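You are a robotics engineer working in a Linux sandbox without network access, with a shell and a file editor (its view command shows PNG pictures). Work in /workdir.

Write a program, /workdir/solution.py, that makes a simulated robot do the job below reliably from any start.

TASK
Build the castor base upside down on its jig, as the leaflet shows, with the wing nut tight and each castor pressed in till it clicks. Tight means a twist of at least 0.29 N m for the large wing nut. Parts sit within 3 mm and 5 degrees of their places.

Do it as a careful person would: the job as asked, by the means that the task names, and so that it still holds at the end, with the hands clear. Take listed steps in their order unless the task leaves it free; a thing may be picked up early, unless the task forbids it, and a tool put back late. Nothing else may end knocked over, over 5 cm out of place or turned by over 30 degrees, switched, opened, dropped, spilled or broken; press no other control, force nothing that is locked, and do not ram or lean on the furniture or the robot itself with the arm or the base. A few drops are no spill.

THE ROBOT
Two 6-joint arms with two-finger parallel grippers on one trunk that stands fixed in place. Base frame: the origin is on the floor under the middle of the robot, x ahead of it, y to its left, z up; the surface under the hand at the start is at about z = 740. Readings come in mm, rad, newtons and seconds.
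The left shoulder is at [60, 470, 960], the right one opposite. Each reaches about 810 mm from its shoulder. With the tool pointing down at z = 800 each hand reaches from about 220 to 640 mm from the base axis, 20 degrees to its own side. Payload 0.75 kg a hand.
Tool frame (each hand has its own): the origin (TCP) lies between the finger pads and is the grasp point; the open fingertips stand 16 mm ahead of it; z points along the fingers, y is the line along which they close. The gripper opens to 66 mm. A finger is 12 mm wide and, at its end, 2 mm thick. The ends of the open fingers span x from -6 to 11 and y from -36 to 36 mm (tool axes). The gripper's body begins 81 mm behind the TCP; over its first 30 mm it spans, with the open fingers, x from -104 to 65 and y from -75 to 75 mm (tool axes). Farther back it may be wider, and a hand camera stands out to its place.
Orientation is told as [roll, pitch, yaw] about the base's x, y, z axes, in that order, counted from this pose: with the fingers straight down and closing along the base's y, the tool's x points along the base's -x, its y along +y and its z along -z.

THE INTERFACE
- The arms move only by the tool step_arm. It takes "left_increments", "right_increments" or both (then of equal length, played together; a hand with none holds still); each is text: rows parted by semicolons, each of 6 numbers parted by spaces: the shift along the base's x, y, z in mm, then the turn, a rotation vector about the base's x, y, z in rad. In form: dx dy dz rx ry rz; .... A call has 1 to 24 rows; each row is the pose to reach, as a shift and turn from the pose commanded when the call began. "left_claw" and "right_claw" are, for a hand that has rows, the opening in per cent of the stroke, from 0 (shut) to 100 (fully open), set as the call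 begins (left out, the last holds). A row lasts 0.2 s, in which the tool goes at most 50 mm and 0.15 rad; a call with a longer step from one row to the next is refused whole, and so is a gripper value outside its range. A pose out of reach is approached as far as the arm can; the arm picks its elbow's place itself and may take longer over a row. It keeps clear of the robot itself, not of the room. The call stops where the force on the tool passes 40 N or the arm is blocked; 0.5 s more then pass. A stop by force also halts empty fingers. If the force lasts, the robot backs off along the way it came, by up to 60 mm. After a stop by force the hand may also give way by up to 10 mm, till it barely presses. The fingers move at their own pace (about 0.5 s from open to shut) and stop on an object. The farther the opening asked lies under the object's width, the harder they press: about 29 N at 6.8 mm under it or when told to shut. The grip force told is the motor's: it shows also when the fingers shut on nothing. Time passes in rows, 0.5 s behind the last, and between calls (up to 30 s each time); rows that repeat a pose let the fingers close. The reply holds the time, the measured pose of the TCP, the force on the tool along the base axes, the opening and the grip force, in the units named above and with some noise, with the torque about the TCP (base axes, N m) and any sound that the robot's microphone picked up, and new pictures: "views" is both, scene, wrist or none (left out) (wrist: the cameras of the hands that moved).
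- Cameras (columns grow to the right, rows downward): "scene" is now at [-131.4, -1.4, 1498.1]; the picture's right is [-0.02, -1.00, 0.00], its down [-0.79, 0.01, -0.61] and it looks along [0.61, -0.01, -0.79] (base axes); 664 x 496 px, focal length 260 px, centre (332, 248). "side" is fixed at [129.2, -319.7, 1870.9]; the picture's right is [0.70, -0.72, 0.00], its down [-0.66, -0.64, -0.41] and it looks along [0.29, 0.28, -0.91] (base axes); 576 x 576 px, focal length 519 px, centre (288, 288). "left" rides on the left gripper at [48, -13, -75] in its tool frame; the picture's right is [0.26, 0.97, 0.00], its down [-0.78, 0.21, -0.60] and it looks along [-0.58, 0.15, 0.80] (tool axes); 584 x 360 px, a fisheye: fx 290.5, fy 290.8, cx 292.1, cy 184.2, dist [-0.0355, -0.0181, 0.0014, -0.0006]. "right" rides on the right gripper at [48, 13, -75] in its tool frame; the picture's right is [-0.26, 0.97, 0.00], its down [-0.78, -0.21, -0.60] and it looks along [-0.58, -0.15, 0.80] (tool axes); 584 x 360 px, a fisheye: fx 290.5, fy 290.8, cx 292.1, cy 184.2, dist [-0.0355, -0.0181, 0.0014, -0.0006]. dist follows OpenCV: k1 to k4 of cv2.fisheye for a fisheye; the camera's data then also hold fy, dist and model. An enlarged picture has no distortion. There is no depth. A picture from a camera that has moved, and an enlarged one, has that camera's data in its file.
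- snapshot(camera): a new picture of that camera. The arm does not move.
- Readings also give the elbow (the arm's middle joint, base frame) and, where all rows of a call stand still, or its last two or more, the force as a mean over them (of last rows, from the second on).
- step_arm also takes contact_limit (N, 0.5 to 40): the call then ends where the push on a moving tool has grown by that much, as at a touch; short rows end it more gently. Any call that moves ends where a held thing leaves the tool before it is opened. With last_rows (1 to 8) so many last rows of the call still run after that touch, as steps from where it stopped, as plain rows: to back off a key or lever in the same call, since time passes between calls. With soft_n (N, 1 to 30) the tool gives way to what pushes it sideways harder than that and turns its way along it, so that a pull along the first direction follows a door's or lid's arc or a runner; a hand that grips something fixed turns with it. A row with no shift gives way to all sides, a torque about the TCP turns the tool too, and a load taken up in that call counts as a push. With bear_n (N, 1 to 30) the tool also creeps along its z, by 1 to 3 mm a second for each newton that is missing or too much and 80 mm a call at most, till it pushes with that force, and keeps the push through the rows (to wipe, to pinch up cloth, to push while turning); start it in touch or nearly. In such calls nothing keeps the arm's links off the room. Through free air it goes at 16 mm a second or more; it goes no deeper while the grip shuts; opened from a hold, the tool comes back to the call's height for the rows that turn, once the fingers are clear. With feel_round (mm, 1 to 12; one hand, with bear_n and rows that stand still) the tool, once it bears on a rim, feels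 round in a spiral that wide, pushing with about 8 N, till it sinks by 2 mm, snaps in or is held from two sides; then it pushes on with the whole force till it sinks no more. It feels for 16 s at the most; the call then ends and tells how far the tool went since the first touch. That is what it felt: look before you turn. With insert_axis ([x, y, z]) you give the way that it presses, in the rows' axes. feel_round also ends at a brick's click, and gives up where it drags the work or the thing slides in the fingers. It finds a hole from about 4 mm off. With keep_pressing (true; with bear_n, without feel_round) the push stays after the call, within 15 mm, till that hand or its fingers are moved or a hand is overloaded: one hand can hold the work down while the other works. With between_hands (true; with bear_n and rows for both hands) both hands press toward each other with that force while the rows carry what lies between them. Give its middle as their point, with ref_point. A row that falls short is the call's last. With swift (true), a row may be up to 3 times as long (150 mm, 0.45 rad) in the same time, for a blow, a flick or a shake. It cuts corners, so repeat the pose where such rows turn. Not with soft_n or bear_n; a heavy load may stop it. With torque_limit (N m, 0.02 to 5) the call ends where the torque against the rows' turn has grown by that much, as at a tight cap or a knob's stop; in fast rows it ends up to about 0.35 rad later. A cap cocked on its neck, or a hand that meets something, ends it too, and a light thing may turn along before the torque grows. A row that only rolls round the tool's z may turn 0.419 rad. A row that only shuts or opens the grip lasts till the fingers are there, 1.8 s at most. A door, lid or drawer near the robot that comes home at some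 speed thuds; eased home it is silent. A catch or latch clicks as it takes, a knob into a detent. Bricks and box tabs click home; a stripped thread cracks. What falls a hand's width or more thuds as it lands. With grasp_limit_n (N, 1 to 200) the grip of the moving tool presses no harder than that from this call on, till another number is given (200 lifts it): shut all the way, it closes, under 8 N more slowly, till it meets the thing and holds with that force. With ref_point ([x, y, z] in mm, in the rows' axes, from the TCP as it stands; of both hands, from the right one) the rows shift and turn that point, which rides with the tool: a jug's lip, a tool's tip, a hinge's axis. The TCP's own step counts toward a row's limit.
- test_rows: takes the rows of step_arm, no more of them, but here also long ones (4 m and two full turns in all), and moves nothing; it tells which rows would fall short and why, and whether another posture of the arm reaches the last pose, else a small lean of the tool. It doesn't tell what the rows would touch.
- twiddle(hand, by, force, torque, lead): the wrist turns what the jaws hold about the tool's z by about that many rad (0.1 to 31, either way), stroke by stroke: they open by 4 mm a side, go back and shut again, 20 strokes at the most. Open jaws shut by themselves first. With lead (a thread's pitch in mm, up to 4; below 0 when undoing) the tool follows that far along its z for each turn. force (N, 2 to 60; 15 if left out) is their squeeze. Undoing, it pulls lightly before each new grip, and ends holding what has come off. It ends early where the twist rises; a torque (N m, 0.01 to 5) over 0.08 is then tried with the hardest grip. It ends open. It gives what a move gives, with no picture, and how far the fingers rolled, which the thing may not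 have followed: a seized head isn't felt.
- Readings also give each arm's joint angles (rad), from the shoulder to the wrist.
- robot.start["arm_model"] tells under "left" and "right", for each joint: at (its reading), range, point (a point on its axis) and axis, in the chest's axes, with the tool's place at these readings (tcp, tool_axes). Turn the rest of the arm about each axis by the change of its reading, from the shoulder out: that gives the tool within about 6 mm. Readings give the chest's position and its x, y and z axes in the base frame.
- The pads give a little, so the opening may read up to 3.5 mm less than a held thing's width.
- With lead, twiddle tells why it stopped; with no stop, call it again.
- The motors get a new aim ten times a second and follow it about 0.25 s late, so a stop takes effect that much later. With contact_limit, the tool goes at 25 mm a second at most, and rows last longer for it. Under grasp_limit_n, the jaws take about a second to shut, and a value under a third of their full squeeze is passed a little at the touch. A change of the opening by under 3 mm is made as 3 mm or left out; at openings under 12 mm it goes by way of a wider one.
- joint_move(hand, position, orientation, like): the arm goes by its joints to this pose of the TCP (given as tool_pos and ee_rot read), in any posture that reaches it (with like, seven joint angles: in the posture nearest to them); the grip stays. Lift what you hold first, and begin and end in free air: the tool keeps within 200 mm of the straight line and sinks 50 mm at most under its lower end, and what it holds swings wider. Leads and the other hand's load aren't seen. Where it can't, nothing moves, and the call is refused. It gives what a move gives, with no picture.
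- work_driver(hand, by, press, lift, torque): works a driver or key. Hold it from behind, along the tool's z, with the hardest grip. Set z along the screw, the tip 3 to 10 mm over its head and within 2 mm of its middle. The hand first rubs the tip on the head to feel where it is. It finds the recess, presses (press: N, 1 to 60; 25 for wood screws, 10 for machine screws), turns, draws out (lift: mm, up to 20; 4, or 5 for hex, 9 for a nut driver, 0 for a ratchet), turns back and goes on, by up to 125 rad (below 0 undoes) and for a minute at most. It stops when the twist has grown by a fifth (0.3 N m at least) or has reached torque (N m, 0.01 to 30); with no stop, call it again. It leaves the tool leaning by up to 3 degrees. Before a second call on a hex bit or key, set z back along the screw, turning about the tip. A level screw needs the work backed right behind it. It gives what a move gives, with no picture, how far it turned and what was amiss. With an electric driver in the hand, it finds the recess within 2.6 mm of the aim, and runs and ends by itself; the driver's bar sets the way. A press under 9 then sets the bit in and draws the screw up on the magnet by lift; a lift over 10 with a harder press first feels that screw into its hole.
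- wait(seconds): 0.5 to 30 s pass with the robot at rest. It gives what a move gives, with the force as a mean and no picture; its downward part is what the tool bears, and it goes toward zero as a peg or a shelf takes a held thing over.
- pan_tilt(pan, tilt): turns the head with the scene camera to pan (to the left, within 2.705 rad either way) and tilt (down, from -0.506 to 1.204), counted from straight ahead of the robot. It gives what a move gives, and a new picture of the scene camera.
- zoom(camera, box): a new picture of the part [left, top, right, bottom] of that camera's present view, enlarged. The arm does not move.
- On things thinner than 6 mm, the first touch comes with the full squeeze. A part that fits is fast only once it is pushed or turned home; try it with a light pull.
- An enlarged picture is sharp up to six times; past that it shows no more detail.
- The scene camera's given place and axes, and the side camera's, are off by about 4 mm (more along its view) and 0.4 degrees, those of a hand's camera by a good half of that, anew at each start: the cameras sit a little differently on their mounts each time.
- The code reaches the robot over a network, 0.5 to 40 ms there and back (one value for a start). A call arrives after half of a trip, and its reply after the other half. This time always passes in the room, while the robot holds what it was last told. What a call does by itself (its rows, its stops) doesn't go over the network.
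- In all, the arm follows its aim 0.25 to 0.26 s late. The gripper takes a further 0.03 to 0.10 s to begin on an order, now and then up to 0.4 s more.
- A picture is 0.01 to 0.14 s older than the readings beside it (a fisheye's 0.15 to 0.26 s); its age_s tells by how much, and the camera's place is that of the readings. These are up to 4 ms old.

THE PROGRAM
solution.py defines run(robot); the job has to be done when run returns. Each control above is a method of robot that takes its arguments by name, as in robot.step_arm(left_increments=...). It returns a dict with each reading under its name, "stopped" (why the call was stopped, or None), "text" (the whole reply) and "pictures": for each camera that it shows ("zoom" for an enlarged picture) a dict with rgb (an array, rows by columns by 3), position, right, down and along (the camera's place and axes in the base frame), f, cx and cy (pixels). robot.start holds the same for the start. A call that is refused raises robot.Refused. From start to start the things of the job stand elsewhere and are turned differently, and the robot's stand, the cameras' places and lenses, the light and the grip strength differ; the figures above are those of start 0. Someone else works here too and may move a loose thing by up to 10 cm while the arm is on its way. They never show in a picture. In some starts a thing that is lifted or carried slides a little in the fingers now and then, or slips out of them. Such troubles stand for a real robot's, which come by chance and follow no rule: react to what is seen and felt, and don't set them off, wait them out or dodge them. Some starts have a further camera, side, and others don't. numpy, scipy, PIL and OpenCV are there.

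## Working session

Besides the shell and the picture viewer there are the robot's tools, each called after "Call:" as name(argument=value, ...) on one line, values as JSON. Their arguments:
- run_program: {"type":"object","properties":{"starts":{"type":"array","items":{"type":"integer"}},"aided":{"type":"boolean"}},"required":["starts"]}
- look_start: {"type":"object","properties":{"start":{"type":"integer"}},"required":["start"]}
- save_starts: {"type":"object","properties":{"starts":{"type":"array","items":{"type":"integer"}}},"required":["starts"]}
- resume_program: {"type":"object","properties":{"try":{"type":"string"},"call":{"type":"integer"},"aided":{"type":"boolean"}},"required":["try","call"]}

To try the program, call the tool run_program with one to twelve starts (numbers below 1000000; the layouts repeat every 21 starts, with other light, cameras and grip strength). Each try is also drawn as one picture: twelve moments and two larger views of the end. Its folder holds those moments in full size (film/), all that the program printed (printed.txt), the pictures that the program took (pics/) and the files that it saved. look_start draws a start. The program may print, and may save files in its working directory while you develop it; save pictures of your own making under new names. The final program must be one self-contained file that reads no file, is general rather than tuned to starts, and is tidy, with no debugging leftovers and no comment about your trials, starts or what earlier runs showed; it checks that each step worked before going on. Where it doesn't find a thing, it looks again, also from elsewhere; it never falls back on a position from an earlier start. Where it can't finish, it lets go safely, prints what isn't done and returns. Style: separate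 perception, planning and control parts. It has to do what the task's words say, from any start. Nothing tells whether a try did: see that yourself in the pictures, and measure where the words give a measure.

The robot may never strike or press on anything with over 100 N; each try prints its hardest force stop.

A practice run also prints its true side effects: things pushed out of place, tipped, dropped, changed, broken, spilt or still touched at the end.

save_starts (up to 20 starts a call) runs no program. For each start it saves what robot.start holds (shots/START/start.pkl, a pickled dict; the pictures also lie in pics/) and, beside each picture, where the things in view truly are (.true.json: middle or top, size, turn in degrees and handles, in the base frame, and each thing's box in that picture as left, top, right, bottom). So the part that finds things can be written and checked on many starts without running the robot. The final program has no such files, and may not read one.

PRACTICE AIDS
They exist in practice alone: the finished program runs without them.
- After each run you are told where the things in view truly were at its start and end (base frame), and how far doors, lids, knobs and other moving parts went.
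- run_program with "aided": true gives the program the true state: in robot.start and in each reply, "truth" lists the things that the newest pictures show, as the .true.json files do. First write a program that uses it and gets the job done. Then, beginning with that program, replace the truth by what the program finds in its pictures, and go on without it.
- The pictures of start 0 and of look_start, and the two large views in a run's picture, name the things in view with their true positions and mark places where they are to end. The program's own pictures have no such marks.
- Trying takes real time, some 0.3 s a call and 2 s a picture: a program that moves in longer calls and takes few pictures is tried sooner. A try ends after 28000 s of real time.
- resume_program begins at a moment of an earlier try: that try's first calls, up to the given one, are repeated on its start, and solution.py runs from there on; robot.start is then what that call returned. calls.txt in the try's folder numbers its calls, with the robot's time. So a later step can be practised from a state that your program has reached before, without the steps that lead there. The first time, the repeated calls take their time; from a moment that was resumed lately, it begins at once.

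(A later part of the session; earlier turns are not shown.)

```bash
cd /workdir; cat src/10_shape.py src/11_parts.py src/12_fittings.py
```

```text
# ======================================================================================
# Part models
# ======================================================================================

class Solid:
    """A convex piece of a thing."""

    def __init__(self, points):
        points = np.asarray(points, float)
        hull = ConvexHull(points)
        self.points = points[hull.vertices]
        self.planes = np.unique(hull.equations.round(5), axis=0)
        self.centre = (self.points.min(0) + self.points.max(0)) / 2
        self.radius = float(np.linalg.norm(self.points - self.centre, axis=1).max())


class Shape:
    """A rigid thing: its sharp edges and round walls for the eye, and its convex pieces."""

    def __init__(self, step=2.0, name="thing"):
        self.step, self.name = step, name
        self.edges = np.zeros((0, 12))      # place, tangent and the normals of the two faces
        self.walls = np.zeros((0, 9))       # place on the axis, axis, radius, its slope, spare
        self.solids = []
        self.sketches = {}                  # samples of the edges in sight, by way of looking

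    def points(self):
        return np.vstack([solid.points for solid in self.solids])

    def cloud(self):
        """Some two hundred points all over it."""
        points = np.r_[self.points, self.edges[:, :3]]
        return points[::1 + len(points) // 200]

    def middle(self):
        return (self.points.min(0) + self.points.max(0)) / 2

    def radius(self):
        return float(np.linalg.norm(self.points - self.middle, axis=1).max())

    def corners(self, margin):
        return np.array(list(itertools.product(*zip(self.points.min(0) - margin,
                                                    self.points.max(0) + margin))))

    def line(self, a, b, normal_a, normal_b):
        a, b = np.array(a, float), np.array(b, float)
        count = max(1, round(norm(b - a) / self.step + 0.013))
        places = a + np.outer((np.arange(count) + 0.5) / count, b - a)
        rest = np.r_[unit(b - a), unit(normal_a), unit(normal_b)]
        self.edges = np.vstack([self.edges, np.c_[places, np.tile(rest, (count, 1))]])

    def outline(self, corners, z, facing=1, closed=True):
        """The level edges of an anticlockwise outline; z may be one height for each corner."""
        corners = np.c_[corners, np.broadcast_to(z, len(corners))]
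        for a, b in list(zip(corners, np.roll(corners, -1, 0)))[:None if closed else -1]:
            self.line(a, b, facing * EZ, np.cross(b - a, EZ))

    def upright(self, before, corner, after, low, high):
        """The upright edge at a corner of an anticlockwise outline."""
        a, b, c = (np.r_[p, 0.0] for p in (before, corner, after))
        self.line(b + low * EZ, b + high * EZ, np.cross(b - a, EZ), np.cross(c - b, EZ))

    def ring(self, radius, z, facing=1, outward=1, base=np.eye(4), arc=(0, 2 * math.pi)):
        count = max(3, round(radius * (arc[1] - arc[0]) / self.step + 0.013))
        angles = arc[0] + (np.arange(count) + 0.5) / count * (arc[1] - arc[0])
        radial = np.c_[np.cos(angles), np.sin(angles), 0 * angles]
        axes = base[:3, :3].T
        rows = np.c_[apply(base, radial * radius + z * EZ), np.cross(EZ, radial) @ axes,
                     np.tile(facing * EZ @ axes, (count, 1)), outward * radial @ axes]
        self.edges = np.vstack([self.edges, rows])

    def wall(self, radius, low, high, base=np.eye(4), top_radius=None):
        """A round wall, seen by its two outlines."""
        slope = 0 if top_radius is None else (top_radius - radius) / (high - low)
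        count = max(1, round((high - low) / self.step + 0.013))
        rise = (np.arange(count) + 0.5) / count * (high - low)
        rows = np.c_[apply(base, np.outer(low + rise, EZ)), np.tile(base[:3, 2], (count, 1)),
                     radius + slope * rise, np.full(count, slope), np.zeros(count)]
        self.walls = np.vstack([self.walls, rows])

    def drum(self, radius, low, high, base=np.eye(4), top_radius=None, sides=16):
        angles = np.arange(sides) * 2 * math.pi / sides
        circle = np.c_[np.cos(angles), np.sin(angles), 0 * angles]
        points = np.r_[circle * radius + low * EZ, circle * (top_radius or radius) + high * EZ]
        self.solids.append(Solid(apply(base, points)))

    def block(self, xs, ys, zs, base=np.eye(4)):
        self.solids.append(Solid(apply(base, list(itertools.product(xs, ys, zs)))))

    def board(self, half_length, half_width, low, high, base=np.eye(4)):
        """A plain block with its edges."""
        corners = np.array([(1, 1), (-1, 1), (-1, -1), (1, -1)]) * [half_length, half_width]
        corners += base[:2, 3]
        self.outline(corners, high)
        self.outline(corners, low, -1)
        self.block((-half_length, half_length), (-half_width, half_width), (low, high), base)

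    def join(self, other, place):
        """Takes in another shape that sits at a place on this one."""
        self.edges = np.vstack([self.edges, other.edges + np.r_[place, np.zeros(9)]])
        self.walls = np.vstack([self.walls, other.walls + np.r_[place, np.zeros(6)]])
        self.solids += [Solid(solid.points + place) for solid in other.solids]
        return self

    def facing(self, eye):
        """The edge samples that face an eye in the thing's frame: places, tangents, numbers."""
        sight = unit(eye - self.edges[:, :3])
        front = np.maximum((sight * self.edges[:, 6:9]).sum(1), (sight * self.edges[:, 9:]).sum(1))
        keep = np.flatnonzero(front > 0.05)
        places, tangents, numbers = [self.edges[keep, :3]], [self.edges[keep, 3:6]], [keep]
        if len(self.walls):
            centre, axis = self.walls[:, :3], self.walls[:, 3:6]
            radius, slope = self.walls[:, 6:7], self.walls[:, 7:8]
            rise = ((eye - centre) * axis).sum(1, keepdims=True)
            across = eye - centre - rise * axis
            cosine = (radius + slope * rise) / np.linalg.norm(across, axis=1, keepdims=True)
            keep = np.flatnonzero(abs(cosine[:, 0]) < 0.9)
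            sine = np.sqrt(np.maximum(1 - cosine ** 2, 0))
            for k, side in enumerate((1, -1)):
                radial = unit(across) * cosine + side * sine * np.cross(axis, unit(across))
                places.append((centre + radial * radius)[keep])
                tangents.append(unit(axis + radial * slope)[keep])
                numbers.append(keep + len(self.edges) + k * len(self.walls))
        return np.vstack(places), np.vstack(tangents), np.concatenate(numbers)


TABLE = 740.0                               # the work top's height
HUB_TOP, STUD_TOP, JIG_FLOOR, SLOT_FLOOR = 62.0, 89.0, 12.0, 22.0       # above the work top
SLOT_ANGLES = [k * 72 * DEG for k in (0, 1, -1, 2, -2)]


def hub_shape():
    """The hub on its jig. Origin: on the work top under the stud; x: along one slot."""
    hub = Shape(2.5, "hub")
    radius, back, front, wide, neck = 57.9, 33.25, 47.0, 15.93, 8.93
    mouth, gap = math.sqrt(radius ** 2 - neck ** 2), math.asin(neck / radius)
    slot = np.array([(mouth - 2, -neck - 10), (mouth, -neck), (front, -neck), (front, -wide),
                     (back, -wide), (back, wide), (front, wide), (front, neck), (mouth, neck),
                     (mouth - 2, neck + 10)])
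    for angle in SLOT_ANGLES:
        corners = slot @ rot(EZ * angle)[:2, :2].T
        hub.outline(corners[1:-1], HUB_TOP, closed=False)
        hub.ring(radius, HUB_TOP, arc=(angle + gap, angle + 72 * DEG - gap))
        hub.upright(*corners[:3], SLOT_FLOOR, HUB_TOP)
        hub.upright(*corners[-3:], SLOT_FLOOR, HUB_TOP)
    hub.ring(radius, JIG_FLOOR, facing=-1)
    hub.wall(radius, JIG_FLOOR, HUB_TOP)
    hub.drum(radius - 0.5, 0, HUB_TOP, sides=25)
    hub.wall(4.85, HUB_TOP + 1, STUD_TOP - 1.5)
    hub.ring(4.0, STUD_TOP)
    hub.drum(4.9, HUB_TOP, STUD_TOP)
    hub.step = 7.0
    hub.ring(213.7, 21.7)
    hub.ring(172.4, 21.7, outward=-1)
    hub.ring(172.4, JIG_FLOOR, facing=-1, outward=-1)
    hub.ring(215.6, 0, facing=-1)
    return hub


def finger_shape(side):
    """One finger, in the tool's axes, where it stands when the gripper is shut."""
    finger = Shape(1.5)
    near, far, heel, apex, knee, back, ridge = np.array(
        [(8.5, 0.35, 16.65), (-0.95, 0, 15.85), (-22.2, 5.75, -45), (2.3, 1.65, 0),
         (10.35, 5.4, -40), (8.5, 1.9, 16.65), (18.45, 20.15, -30)]) * [1, side, 1]
    for a, b in ((near, far), (far, heel), (apex, knee), (back, ridge)):
        finger.line(a, b, -side * EY, -side * EY)
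    root = np.array([(27, 6, -45), (27, 20, -45), (-22, 20, -45), (-1, 2, 16)]) * [1, side, 1]
    finger.solids.append(Solid([near, far, heel, back, ridge, *root]))
    return finger


PAD = np.array([3.8, 0.0, 12.0])            # where the fingers bear on a thing, in the tool's frame
TIP = np.array([3.8, 0.0, 16.2])
FINGERS = {side: finger_shape(side) for side in (1, -1)}
HUB = hub_shape()
SLOT_RIMS = HUB.edges[(HUB.edges[:, 2] == HUB_TOP) & (np.hypot(*HUB.edges[:, :2].T) < 57), :3]


LEG_SEAT, SOCKET, SOCKET_TOP = 123.1, 72.0, 38.4    # a leg's middle from the stud; along and up a leg


def leg_shape():
    """A leg. Origin: the middle of its underside; x: from the T-shaped head to the socket."""
    leg = Shape(2.0, "leg")
    half = [(59, 13.08, 27.6), (-63.03, 18.03, 40), (-63.03, 8.6, 40), (-75.83, 8.6, 40),
            (-75.83, 15.47, 40), (-89, 15.47, 40)]
    corners = np.array(half + [(x, -y, z) for x, y, z in half[::-1]])
    leg.outline(corners[:, :2], corners[:, 2], closed=False)
    leg.outline(corners[:, :2], 3.8, -1, closed=False)
    for k in (1, 4, 5, 6, 7, 10):
        leg.upright(*corners[k - 1:k + 2, :2], 3.8, 40)
    near, far, mirror = np.array([-59.8, 14.7, 39.7]), np.array([56, 10.0, 27.9]), [1, -1, 1]
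    for a, b in ((near, far), (near * mirror, far * mirror), (near, near * mirror)):
        leg.line(a, b, EZ, EZ)
    socket = shift(SOCKET, 0, 0)
    leg.ring(16.93, SOCKET_TOP, base=socket)
    leg.ring(9.45, SOCKET_TOP, outward=-1, base=socket)
    leg.ring(16.93, 3.8, -1, base=socket, arc=(-2.3, 2.3))
    leg.wall(16.93, 3.8, SOCKET_TOP, socket)
    leg.drum(16.93, 0, SOCKET_TOP, socket)
    leg.block((-89, -75.83), (-15.47, 15.47), (0, 40))
    leg.block((-75.83, -63.03), (-8.6, 8.6), (0, 40))
    leg.solids.append(Solid([(x, y * side, z * up) for x, y, z in half[:2]
                             for side in (1, -1) for up in (0, 1)]))
    return leg


STEM, AXLE = 21.3, np.array([14.1, 0.0, 29.0])      # a castor's stem length and its axle's middle


def swivel(angles):
    """The turns of a castor's fork about the axle."""
    return shift(AXLE) @ turn(EY, angles) @ shift(-AXLE)


def castor_shape(wheel_edges=True):
    """A castor. Origin: on the stem, under its collar; z: away from the stem's tip; y: the axle."""
    castor = Shape(1.5, "castor")
    castor.wall(5.02, 1.6 - STEM, 0)
    castor.ring(3.4, -STEM, -1)
    castor.ring(5.02, 1.6 - STEM, -1)
    castor.drum(5.02, 1 - STEM, 0, sides=10)
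    castor.ring(8.0, 0, -1)
    castor.ring(8.0, 1.7)
    castor.wall(8.4, 2.2, 14)
    castor.drum(8.2, 0, 25, sides=12)
    for side in (1, -1):
        wheel = shift(AXLE) @ turn(EX, -side * math.pi / 2)
        if wheel_edges:
            castor.ring(16.07, 21.2, base=wheel)
            castor.ring(20, 19.56, base=wheel)
            castor.ring(20, 10, -1, base=wheel)
            castor.wall(20, 10, 19.56, wheel)
        castor.ring(22.7, 5.45, base=wheel, arc=sorted((-0.25 * side, 1.6 * side)))
        castor.drum(20, 10, 19.56, wheel, sides=20)
        castor.drum(20, 19.56, 21.2, wheel, 18.5, sides=12)
    arc = np.linspace(-0.25, 1.8, 8)
    hood = np.r_[np.c_[np.cos(arc), 0 * arc, -np.sin(arc)] * 22.7, [[0, 0, 5]]] + AXLE
    castor.solids.append(Solid(np.r_[hood + 5.45 * EY, hood - 5.45 * EY]))
    return castor


BUSH_TOP, FLANGE = 25.0, 2.7


def bush_shape():
    """A bush. Origin: the middle of its narrow end; z: toward the flange."""
    bush = Shape(1.3, "bush")
    bush.ring(12.5, BUSH_TOP)
    bush.ring(12.5, BUSH_TOP - FLANGE, -1)
    bush.drum(12.5, BUSH_TOP - FLANGE, BUSH_TOP - 1.2, sides=20)        # leaves the chamfer in sight
    bush.ring(6.5, BUSH_TOP, outward=-1)
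    bush.ring(5.3, BUSH_TOP - 1.2, outward=-1)
    bush.wall(8.02, 1.8, BUSH_TOP - FLANGE)
    bush.ring(8.02, 1.8, -1)
    bush.ring(5.3, 0, -1, outward=-1)
    bush.drum(8.02, 0.3, BUSH_TOP - FLANGE)
    return bush


def nut_shape():
    """The wing nut. Origin: the middle of its seat; x: along the wings."""
    nut = Shape(1.3, "wing nut")
    nut.ring(11.5, 14.15)
    nut.ring(5.3, 14.15, outward=-1)
    nut.wall(11.5, 0, 14.15)
    nut.ring(11.5, 0, -1)
    nut.drum(11.5, 0, 14.15)
    wing = [(9.6, 2.8), (19.2, 6.2), (24.8, 16), (24, 24.7), (16.4, 24.85), (8, 12.6)]
    for side in (1, -1):
        nut.solids.append(Solid([(x * side, y, z) for x, z in wing for y in (2.33, -2.33)]))
        for ((x0, z0), (x1, z1)), y in itertools.product(zip(wing, wing[1:]), (2.33, -2.33)):
            nut.line((x0 * side, y, z0), (x1 * side, y, z1), ((z1 - z0) * side, 0, x0 - x1), (0, y, 0))
    return nut


WASHER_TOP, WASHER_REST = 2.5, 22.3                 # its thickness, and its height on its stand


def washer_shape():
    washer = Shape(1.5, "washer")
    washer.ring(15, WASHER_TOP)
    washer.ring(15, 0, -1)
    washer.ring(5.3, WASHER_TOP, outward=-1)
    for k in range(6):
        washer.block((5.3, 14), (-5.3, 5.3), (0, WASHER_TOP), turn(EZ, k * math.pi / 3))
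    return washer


def stand_shape():
    """The washer's stand."""
    stand = Shape(2.0, "stand")
    stand.board(21.85, 21.85, 0, 11.75)
    stand.wall(11.5, 11.75, WASHER_REST)
    stand.drum(11.5, 11.75, WASHER_REST)
    stand.ring(4.6, 30.3)
    stand.drum(4.6, WASHER_REST, 30.3, sides=10)
    return stand


def peg_board_shape():
    board = Shape(4.0, "peg board")
    board.board(135.4, 21.85, 0, 11.7)
    for k in range(-2, 3):
        board.ring(4.6, 21.4, base=shift(55.2 * k, 0, 0))
        board.drum(4.6, 11.7, 21.4, shift(55.2 * k, 0, 0), sides=8)
    return board


def rack_shape():
    rack = Shape(4.0, "rack")
    rack.board(165.6, 28, 0, 11.5)
    rack.board(150.8, 16, 11.5, 35)
    for k in range(-2, 3):
        rack.ring(5.6, 35, outward=-1, base=shift(66.3 * k, 0, 0))
    return rack


def jig_shape():
    """The jig's floor and rim as an obstacle; its edges are part of the hub's shape."""
    jig = Shape()
    jig.drum(215.6, 0, JIG_FLOOR, sides=40)
    for k in range(24):
        jig.block((172.4, 213.7), (-26, 26), (0, 21.7), turn(EZ, k * 15 * DEG))
    return jig


def leaflet_shape():
    """The leaflet, which leans back on its prop. Origin: the middle of its foot; x: away from the reader."""
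    leaflet = Shape(6.0, "leaflet")
    corners, normal = np.array([(0, 211, 0), (147, 211, 259), (147, -211, 259), (0, -211, 0)]), (-259, 0, 147)
    for a, b in zip(corners, np.roll(corners, -1, 0)):
        leaflet.line(a, b, normal, normal)
    leaflet.solids.append(Solid([*corners, (195, 211, 0), (195, -211, 0)]))
    return leaflet


DISC_TOP = 16.0


def disc_shape():
    """The clamp disc. Origin: the middle of its flat side; z: toward the boss."""
    disc = Shape(2.5, "clamp disc")
    disc.ring(52, 3.8)
    disc.ring(52, 0, -1)
    disc.drum(52, 0, 3.8, sides=32)
    disc.step = 1.5
    disc.ring(20, DISC_TOP)
    disc.ring(20, 3.8, -1)
    disc.wall(20, 3.8, DISC_TOP)
    disc.drum(20, 3.8, DISC_TOP, sides=24)
    disc.ring(5.4, DISC_TOP, outward=-1)
    return disc


LEG, CASTOR, BUSH, NUT = leg_shape(), castor_shape(), bush_shape(), nut_shape()
CASTOR_FORK = castor_shape(wheel_edges=False)
BUSHED_LEG = leg_shape().join(BUSH, np.array([SOCKET, 0, SOCKET_TOP + FLANGE - BUSH_TOP]))
WASHER, STAND, DISC = washer_shape(), stand_shape(), disc_shape()
PEG_BOARD, RACK, JIG, LEAFLET = peg_board_shape(), rack_shape(), jig_shape(), leaflet_shape()


@dataclasses.dataclass
class Fitting:
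    """How a kind of part goes in. Heights are those of the part over its seat."""

    count: int
    seat: np.ndarray            # in the frame of its support
    support: Shape
    entry: float                # where its leading end meets the mouth
    end: float                  # where the hand takes it before letting go
    play: float                 # how far off the middle its leading end may be at the mouth
    bite: float = 4.0           # how far past the mouth it has to go to count as entered
    firm: bool = True           # whether it stays as it is held when it is pushed over the rim
    tip: tuple = (0, 0, 0)      # the leading end, in the part's frame
    lead: tuple = (0, 0, 0)     # how far off the middle it is offered, to the side where it cannot jam
    spins: int = 24             # in how many turns about its z it may be offered


FITTINGS = {                    # in the leaflet's order
    LEG: Fitting(5, shift(LEG_SEAT, 0, SLOT_FLOOR), HUB, 40, -5, 0.5, tip=(-82, 0, 0), lead=(0.8, 0, 0), spins=1),
    DISC: Fitting(1, shift(0, 0, HUB_TOP), HUB, STUD_TOP - HUB_TOP, -3, 0.7),
    WASHER: Fitting(1, shift(0, 0, HUB_TOP + DISC_TOP), HUB, STUD_TOP - HUB_TOP - DISC_TOP, 7.5, 0.6, 2, False),
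    NUT: Fitting(1, shift(0, 0, STUD_TOP - 1.5), HUB, 2, -4, 0.6, bite=-0.5),
    BUSH: Fitting(5, shift(SOCKET, 0, SOCKET_TOP + FLANGE - BUSH_TOP), LEG, BUSH_TOP - FLANGE, 6, 0.8),
    CASTOR: Fitting(5, shift(SOCKET, 0, SOCKET_TOP + FLANGE), LEG, STEM, 0, 0.7, tip=(0, 0, -STEM))}


def support_pose(shape, slot):
    """The frame, in the hub's, that the seat of a part in one of the five slots is given in."""
    station = turn(EZ, slot * 72 * DEG)
    return station @ FITTINGS[LEG].seat if FITTINGS[shape].support is LEG else station


def seat_pose(shape, slot):
    return support_pose(shape, slot) @ FITTINGS[shape].seat
```

```bash
cd /workdir; cat src/20_fit.py src/21_relief.py src/22_search.py
```

```text
# ======================================================================================
# Perception
# ======================================================================================

class Body:
    """A pose that a fit may adjust, with the spread of its first guess along its own axes."""

    def __init__(self, pose, spread=None, shape=None):
        self.pose, self.guess, self.shape = pose.copy(), pose.copy(), shape
        self.spread = None if spread is None else np.asarray(spread, float)
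        if self.spread is not None and self.spread.ndim == 1:
            self.spread = np.diag(self.spread ** 2)
        self.covariance = self.spread
        self.support, self.seen = 0.0, 0
        self.found_from = None      # the camera's place, for a body that a search has found

    @property
    def evidence(self):
        """How many more of its edge samples found an edge than would by chance."""
        return self.seen * (self.support - 0.35)

    @property
    def centre(self):
        return apply(self.pose, self.shape.middle)


def level_spread(pose, across, up, lean, spin):
    """The covariance, along a pose's own axes, of spreads that are given along the base's."""
    axes = np.kron(np.eye(2), pose[:3, :3].T)
    return axes @ np.diag(np.square([across, across, up, lean, lean, spin])) @ axes.T


class View:
    """A picture without distortion, and the camera that took it."""

    def __init__(self, picture, camera=None):
        self.rgb = np.asarray(picture["rgb"])
        axes = np.c_[picture["right"], picture["down"], picture["along"]]
        self.told = frame(Rotation.from_matrix(axes).as_matrix(), picture["position"])
        self.camera = camera or Body(self.told)
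        self.f, self.centre = picture["f"], np.array([picture["cx"], picture["cy"]]) - 0.5
        self.size = np.array(self.rgb.shape[1::-1])
        self.covers = []                    # (shape, pose) of what stands in the way
        self.tensors = {}

    def project(self, points):
        local = apply(inverse(self.camera.pose), points)
        return local[..., :2] / np.maximum(local[..., 2:], 1.0) * self.f + self.centre

    def on_level(self, pixels, z):
        """Where the rays through these pixels meet a level plane."""
        pixels = np.asarray(pixels, float)
        rays = np.concatenate([(pixels - self.centre) / self.f, np.ones_like(pixels[..., :1])], -1)
        rays = rays @ self.camera.pose[:3, :3].T
        return self.camera.pose[:3, 3] + rays * (z - self.camera.pose[2, 3]) / rays[..., 2:]

    def contains(self, pixels, margin=0):
        return ((pixels >= margin) & (pixels <= self.size - 1 - margin)).all(-1)

    def tensor(self, blur):
        """The products of the colour gradients, relative to the brightness round about."""
        if blur not in self.tensors:
            smooth = cv2.GaussianBlur(self.rgb.astype(np.float32), (0, 0), blur)
            light = cv2.GaussianBlur(smooth.mean(2), (0, 0), 4 + 2 * blur) + 40
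            gain = (math.hypot(blur, 0.9) / 8 / light)[..., None]
            gx = cv2.Sobel(smooth, -1, 1, 0) * gain
            gy = cv2.Sobel(smooth, -1, 0, 1) * gain
            self.tensors[blur] = np.dstack([(gx * gx).mean(2), (gx * gy).mean(2), (gy * gy).mean(2)])
        return self.tensors[blur]

    def contrast(self, pixels, normals, blur):
        """How strong an edge with these normals is at these pixels (samples x places x 2)."""
        tensor = cv2.remap(self.tensor(blur), pixels.astype(np.float32), None, cv2.INTER_LINEAR)
        x, y = normals[:, :1], normals[:, 1:]
        across = tensor[..., 0] * x * x + 2 * tensor[..., 1] * x * y + tensor[..., 2] * y * y
        along = tensor[..., 0] + tensor[..., 2] - across
        return np.sqrt(np.maximum(across - 3 * along, 0))


def hidden(eye, points, covers):
    """Which of the points a convex piece of the covers, (shape, pose) each, hides from the eye."""
    result = np.zeros(len(points), bool)
    for shape, pose in covers:
        back = inverse(pose)
        start = apply(back, eye)
        rays = apply(back, points) - start
        lengths = np.linalg.norm(rays, axis=1)
        for solid in shape.solids:
            to_centre = solid.centre - start
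            reach = rays @ to_centre / lengths
            near = np.flatnonzero((to_centre @ to_centre - reach ** 2 < solid.radius ** 2) & ~result)
            if not len(near):
                continue
            height = solid.planes[:, :3] @ start + solid.planes[:, 3] + 0.3
            rate = rays[near] @ solid.planes[:, :3].T
            cross = -height / np.where(abs(rate) < 1e-9, 1e-9, rate)
            enter = np.where(rate < 0, cross, 0).max(1)
            leave = np.where(rate >= 0, cross, 1).min(1)
            result[near] = enter < np.minimum(leave, 1)
    return result


def in_sight(view, points, bodies):
    """The numbers of the points that the view shows, past some bodies and its own covers."""
    eye = view.camera.pose[:3, 3]
    ahead = (points - eye) @ view.camera.pose[:3, 2] > 10
    keep = np.flatnonzero(ahead & view.contains(view.project(points), 3))
    covers = [(b.shape, b.pose) for b in dict.fromkeys(bodies)]
    covers += [(s, view.camera.pose @ p if mounted else p) for s, p, mounted in view.covers]
    return keep[~hidden(eye, points[keep], covers)]


def visible_edges(view, body, others=()):
    """The edge samples of a body that the view shows: places, tangents (own frame), numbers."""
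    places, tangents, numbers = body.shape.facing(apply(inverse(body.pose), view.camera.pose[:3, 3]))
    keep = in_sight(view, apply(body.pose, places), [body, *others])
    return places[keep], tangents[keep], numbers[keep]


def edge_pixels(view, body, places, tangents):
    """Where edge samples lie in the picture, their normals there and their camera coordinates."""
    relative = inverse(view.camera.pose) @ body.pose
    local = apply(relative, places)
    along = tangents @ relative[:3, :3].T
    flat = local[:, :2] / local[:, 2:]
    way = unit(along[:, :2] - flat * along[:, 2:])
    return flat * view.f + view.centre, np.c_[-way[:, 1], way[:, 0]], local


FAINT = 0.018       # the contrast at which an edge counts half


def match_edges(view, pixels, normals, width):
    """The offset of the picture's edge from each sample along its normal, and its trust."""
    blur = 0.7 if width < 3 else 1.2
    steps = np.arange(-math.ceil(2.5 * width) - 1, math.ceil(2.5 * width) + 2.0)
    profile = view.contrast(pixels[:, None] + normals[:, None] * steps[:, None], normals, blur)
    left, middle, right = profile[:, :-2], profile[:, 1:-1], profile[:, 2:]
    peak = (middle > left) & (middle >= right)
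    offsets = steps[1:-1] + peak * (left - right) / np.minimum(2 * (left - 2 * middle + right), -1e-9)
    rivals = cv2.dilate(profile, np.ones((1, 7), np.uint8))[:, 1:-1]
    strength = peak * middle ** 2 / (middle ** 2 + FAINT ** 2 + (0.3 * rivals) ** 2)
    weight = strength ** 2 * np.exp(-0.5 * (offsets / width) ** 2)
    total = weight.sum(1)
    return (weight * offsets).sum(1) / np.maximum(total, 1e-9), total / (total + 0.15)


def fit(sightings, widths=(5, 3, 2, 1.3, 1, 1)):
    """Adjusts the free bodies and cameras till the models' edges lie on the pictures' edges.

    sightings is a list of (view, bodies). Each body is left with its covariance, the number of
    its edge samples that were in sight and the share of them that found an edge.
    """
    bodies = dict.fromkeys(b for view, group in sightings for b in (view.camera, *group))
    free = [b for b in bodies if b.spread is not None]
    slots = {b: slice(6 * i, 6 * i + 6) for i, b in enumerate(free)}
    samples = {}
    for count, width in enumerate(widths):
        normal, pull = np.zeros((6 * len(free),) * 2), np.zeros(6 * len(free))
        for body in free:
            weight = np.linalg.inv(body.spread)
            normal[slots[body], slots[body]] = weight
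            pull[slots[body]] = weight @ untwist(inverse(body.pose) @ body.guess)
        trusts = {b: [] for b in bodies}
        for view, group in sightings:
            for body in group:
                if count % 2 == 0:
                    samples[view, body] = visible_edges(view, body, group)
                places, tangents, _ = samples[view, body]
                if not len(places):
                    continue
                pixels, normals, local = edge_pixels(view, body, places, tangents)
                offsets, trust = match_edges(view, pixels, normals, width)
                trusts[body].append(trust)
                slope = np.c_[normals, -(normals * local[:, :2]).sum(1) / local[:, 2]]
                slope *= view.f / local[:, 2:]
                jacobian = np.zeros((len(places), len(pull)))
                if view.camera in slots:
                    jacobian[:, slots[view.camera]] = np.c_[-slope, np.cross(slope, local)]
                if body in slots:
                    own = slope @ (view.camera.pose[:3, :3].T @ body.pose[:3, :3])
                    jacobian[:, slots[body]] = np.c_[own, np.cross(places, own)]
                weighted = jacobian.T * (trust / (1.5 * width ** 2))
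                normal += weighted @ jacobian
                pull += weighted @ offsets
        covariance = np.linalg.inv(normal) if free else normal
        step = covariance @ pull
        for body in free:
            body.pose = body.pose @ twist(step[slots[body]])
            body.covariance = covariance[slots[body], slots[body]]
    for body, parts in trusts.items():
        body.seen = sum(map(len, parts))
        body.support = float(np.concatenate(parts).mean()) if parts else 0.0


def best_offset(view, bodies, reach):
    """The shift in the picture, up to reach pixels, that lays the bodies' edges best on its edges."""
    found = [edge_pixels(view, b, *visible_edges(view, b, bodies)[:2])[:2] for b in bodies]
    pixels, normals = (np.vstack(part) for part in zip(*found))
    if len(pixels) < 8:
        return np.zeros(2), 0.0
    thin = slice(None, None, 1 + len(pixels) // 300)
    pitch = max(1.5, reach / 14)
    steps = np.arange(-round(reach / pitch), round(reach / pitch) + 1) * pitch
    grid = np.stack(np.meshgrid(steps, steps), -1).reshape(-1, 2)
    contrast = view.contrast(pixels[thin, None] + grid, normals[thin], 1.2 if pitch < 3 else 2.0)
    score = (contrast ** 2 / (contrast ** 2 + (2 * FAINT) ** 2)).mean(0)
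    best = np.argmax(score * (1 - 0.15 * (grid ** 2).sum(1) / reach ** 2))
    return grid[best], float(score[best])


def aim_camera(view, bodies, reach):
    """Turns the view's camera so that the bodies fall where the picture shows them."""
    offset, _ = best_offset(view, bodies, reach)
    view.camera.pose = view.camera.pose @ frame(rot(np.array([offset[1], -offset[0], 0]) / view.f))



class Relief:
    """The heights of what stands on the work top, on a grid."""

    CELL, CORNER, SIZE = 2.0, np.array([60.0, -900.0]), (480, 900)

    def __init__(self, bodies=(), ground=None):
        self.height = np.full(self.SIZE, TABLE, np.float32) if ground is None else ground.copy()
        for body in bodies:
            for solid in body.shape.solids:
                self.add(solid, body.pose)

    @classmethod
    def cells(cls, points):
        """The rows and columns under some points."""
        cells = np.clip((points[..., :2] - cls.CORNER) / cls.CELL + 0.5, 0, np.array(cls.SIZE) - 1)
        return cells[..., 0].astype(int), cells[..., 1].astype(int)

    @classmethod
    def grid(cls):
        """The middle of each cell, on the work top."""
        places = np.moveaxis(np.indices(cls.SIZE), 0, -1) * cls.CELL + cls.CORNER
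        return np.dstack([places, np.full(cls.SIZE, TABLE)])

    @classmethod
    def within(cls, corners, margin):
        """The cells that lie inside a convex outline by at least a margin, which may be negative."""
        mask = cv2.fillConvexPoly(np.zeros(cls.SIZE, np.uint8), np.array(cls.cells(corners), np.int32).T[:, ::-1], 1)
        inside, outside = (cv2.distanceTransform(part, cv2.DIST_L2, 5) for part in (mask, 1 - mask))
        return (inside - outside) * cls.CELL > margin

    def add(self, solid, pose):
        rows, columns = self.cells(apply(pose, solid.points))
        box = np.s_[rows.min():rows.max() + 1, columns.min():columns.max() + 1]
        places = np.moveaxis(np.mgrid[box], 0, -1) * self.CELL + self.CORNER
        normals = solid.planes[:, :3] @ pose[:3, :3].T
        room = normals @ pose[:3, 3] - solid.planes[:, 3] - places @ normals[:, :2].T
        upward = normals[:, 2] >= 0
        top = (room[..., upward] / np.maximum(normals[upward, 2], 1e-6)).min(-1)
        bottom = (room[..., ~upward] / np.minimum(normals[~upward, 2], -1e-6)).max(-1)
        np.maximum(self.height[box], np.where(top >= bottom, top, 0), out=self.height[box])

    def widened(self, margin):
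        """The heights with everything wider by a margin, or narrower by a negative one."""
        size = 2 * round(abs(margin) / self.CELL) + 1
        offsets = np.indices((size, size)) - size // 2
        disk = (np.hypot(*offsets) <= size // 2 + 0.3).astype(np.uint8)
        return (cv2.dilate if margin > 0 else cv2.erode)(self.height, disk)


BINS, SAMPLES, NEUTRAL = 8, 96, 70      # edge directions; samples of a sketch; a hidden edge's score


def sketch(shape, eye):
    """A fixed number of the edge samples that an eye in the shape's frame sees."""
    sight = eye - shape.middle
    distance = math.sqrt(sight @ sight)
    key = (*(sight * 9 / distance).round(), round(math.log(distance)))
    if key not in shape.sketches:
        places, tangents, _ = shape.facing(eye)
        seen = np.flatnonzero(~hidden(eye, places, [(shape, np.eye(4))]))
        chosen = seen[np.linspace(0, len(seen) - 1, SAMPLES).astype(int)]
        shape.sketches[key] = np.c_[places[chosen], tangents[chosen]]
    return shape.sketches[key]


def outlined(view, clouds, grow=0):
    """The pixels within the outline of any of some clouds of points."""
    mask = np.zeros(view.size[::-1], np.uint8)
    for points in clouds:
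        outline = cv2.convexHull(view.project(points).clip(-9000, 9000).round().astype(np.int32))
        cv2.fillConvexPoly(mask, outline, 1)
        if grow:
            cv2.polylines(mask, [outline], True, 1, 2 * grow)
    return mask > 0


def silhouette(view, bodies, grow=0):
    return outlined(view, [apply(b.pose, s.points) for b in bodies for s in b.shape.solids], grow)


def round_kernel(radius):
    return cv2.getStructuringElement(cv2.MORPH_ELLIPSE, (2 * radius + 1,) * 2)


class EdgeMap:
    """How well each pixel of a view lies on an edge, for each direction that the edge may have.

    The coarse layers forgive a miss of SLACK pixels, the fine ones of about one.
    """

    SLACK = 4

    def __init__(self, view):
        self.view, fine, coarse = view, [], []
        for angle in np.arange(BINS) * math.pi / BINS:
            x, y = math.cos(angle), math.sin(angle)
            mix = np.array([[4 * x * x - 3, 8 * x * y, 4 * y * y - 3]], np.float32)
            energy = np.maximum(cv2.transform(view.tensor(1.2), mix), 0)
            across = np.zeros((3, 3), np.uint8)
            across[1, 1] = across[1 + round(y), 1 + round(x)] = across[1 - round(y), 1 - round(x)] = 1
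            energy *= energy >= cv2.dilate(energy, across)
            ridges = (energy / (energy + (1.2 * FAINT) ** 2) * 255).astype(np.uint8)
            near = cv2.dilate(ridges, round_kernel(1))
            fine.append(np.maximum(near, cv2.dilate(ridges, round_kernel(2)) // 2))
            coarse.append(cv2.dilate(ridges, round_kernel(self.SLACK)))
        self.fine, self.coarse = np.array(fine), np.array(coarse)

    def blank(self, mask):
        self.fine[:, mask] = self.coarse[:, mask] = NEUTRAL

    def erase(self, body):
        """Takes out a body's own edges, but not those of what may lie on it."""
        places, tangents, _ = visible_edges(self.view, body)
        pixels, normals, local = edge_pixels(self.view, body, places, tangents)
        along = normals[:, ::-1] * [1, -1] * self.view.f / local[:, 2:] * body.shape.step * 0.6
        strokes = np.stack([pixels - along, pixels + along], 1).round().astype(np.int32)
        for k in range(BINS):
            near = abs(normals @ [math.cos(k * math.pi / BINS), math.sin(k * math.pi / BINS)]) > 0.8
            for layer, width in ((self.fine[k], 5), (self.coarse[k], 2 * self.SLACK + 2)):
                mask = cv2.polylines(np.zeros_like(layer), strokes[near], False, 1, width)
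                np.minimum(layer, NEUTRAL, out=layer, where=mask > 0)

    def scores(self, layers, shape, poses, offsets):
        """How well the shape matches at each pose (rows) when shifted by each offset (pixels)."""
        view = self.view
        relative = inverse(view.camera.pose) @ poses
        eyes = -np.einsum("tab,ta->tb", relative[:, :3, :3], relative[:, :3, 3])
        samples = np.array([sketch(shape, eye) for eye in eyes])
        axes = relative[:, :3, :3].transpose(0, 2, 1)
        local, along = samples[..., :3] @ axes + relative[:, None, :3, 3], samples[..., 3:] @ axes
        flat = (local[..., :2] / np.maximum(local[..., 2:], 1)).clip(-2, 2)
        way = along[..., :2] - flat * along[..., 2:]
        bins = (np.arctan2(way[..., 0], -way[..., 1]) / math.pi * BINS).round().astype(int) % BINS
        pixels = (flat * view.f + view.centre).round().astype(int)
        low = pixels.min((0, 1)) + offsets.min(0)
        size = pixels.max((0, 1)) + offsets.max(0) - low + 1
        window = np.full((BINS, size[1], size[0]), NEUTRAL, np.uint8)
        a, b = np.clip(low, 0, view.size), np.clip(low + size, 0, view.size)
        if (b > a).all():
            window[:, a[1] - low[1]:b[1] - low[1], a[0] - low[0]:b[0] - low[0]] = (
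                layers[:, a[1]:b[1], a[0]:b[0]])
        starts = (bins * size[1] + pixels[..., 1] - low[1]) * size[0] + pixels[..., 0] - low[0]
        steps, window = offsets[:, 1] * size[0] + offsets[:, 0], window.ravel()
        return np.array([window.take(start[:, None] + steps).sum(0, np.uint16)
                         for start in starts]) / (255.0 * SAMPLES)

    def placed(self, shape, rests, pixel, level):
        """The rests, on a level, moved so that the shape's middle shows at a pixel."""
        poses, middles = rests.copy(), rests[:, :3, :3] @ shape.middle + rests[:, :3, 3]
        pixels = np.broadcast_to(pixel, (len(rests), 2))
        poses[:, :3, 3] += self.view.on_level(pixels, level + middles[:, 2:]) - middles
        return poses

    def search(self, shape, rests, region, count, level=TABLE):
        """The best matches with the shape's middle in a region: for each, its score and poses.

        rests are the poses that the shape may have over the origin of its support.
        """
        stride, found = self.SLACK + 1, []
        spots = np.argwhere(region[::stride, ::stride])[:, ::-1] * stride
        tiles = spots // round(0.1 * self.view.f) @ [1, 1000]
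        for tile in np.unique(tiles):
            own = spots[tiles == tile]
            anchor = own.mean(0).round().astype(int)
            scores = self.scores(self.coarse, shape, self.placed(shape, rests, anchor, level), own - anchor)
            best = scores.max(0)
            while best.max() > 0.5:
                k = best.argmax()
                near = np.linalg.norm(own - own[k], axis=1) < 2.5 * stride
                found.append((best[k], own[k], rests[np.argsort(-scores[:, near].max(1))[:10]]))
                best[near] = 0
        found.sort(key=lambda match: -match[0])
        matches = [self.sharpen(shape, likely, spot, level) for _, spot, likely in found[:count]]
        return sorted(matches, key=lambda match: -match[0])

    def sharpen(self, shape, rests, spot, level):
        """The best score in the fine layers near a spot, and the few poses that come close to it."""
        scale = self.view.f / norm(self.view.on_level(spot, level) - self.view.camera.pose[:3, 3])
        spins = np.array([0, -1, 1, -2, 2]) * 2.5 / (shape.radius * scale)
        rests = np.concatenate([turn(EZ, spin) @ rests for spin in spins])
        offsets = np.argwhere(round_kernel(11)) - 11
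        scores = self.scores(self.fine, shape, self.placed(shape, rests, spot, level), offsets)
        best = scores.max(1).reshape(len(spins), -1)
        order = np.argsort(-best.max(0))[:3]
        order = order[best.max(0)[order] > best.max() - 0.04]
        chosen = best.argmax(0)[order] * best.shape[1] + order
        return best.max(), self.placed(shape, rests[chosen], spot + offsets[scores[chosen].argmax(1)], level)


def resting(shape, ups, turns, symmetry=1):
    """The poses of a shape on a level support: each of its directions in ups on top, at each turn."""
    poses = []
    for up in map(unit, ups):
        level = swing(up, EZ) if up[2] > -0.999 else rot(EX * math.pi)
        height = -(shape.points @ up).min()
        poses += [frame(rot(EZ * k * 2 * math.pi / turns / symmetry) @ level, height * EZ)
                  for k in range(turns)]
    return np.array(poses)
```

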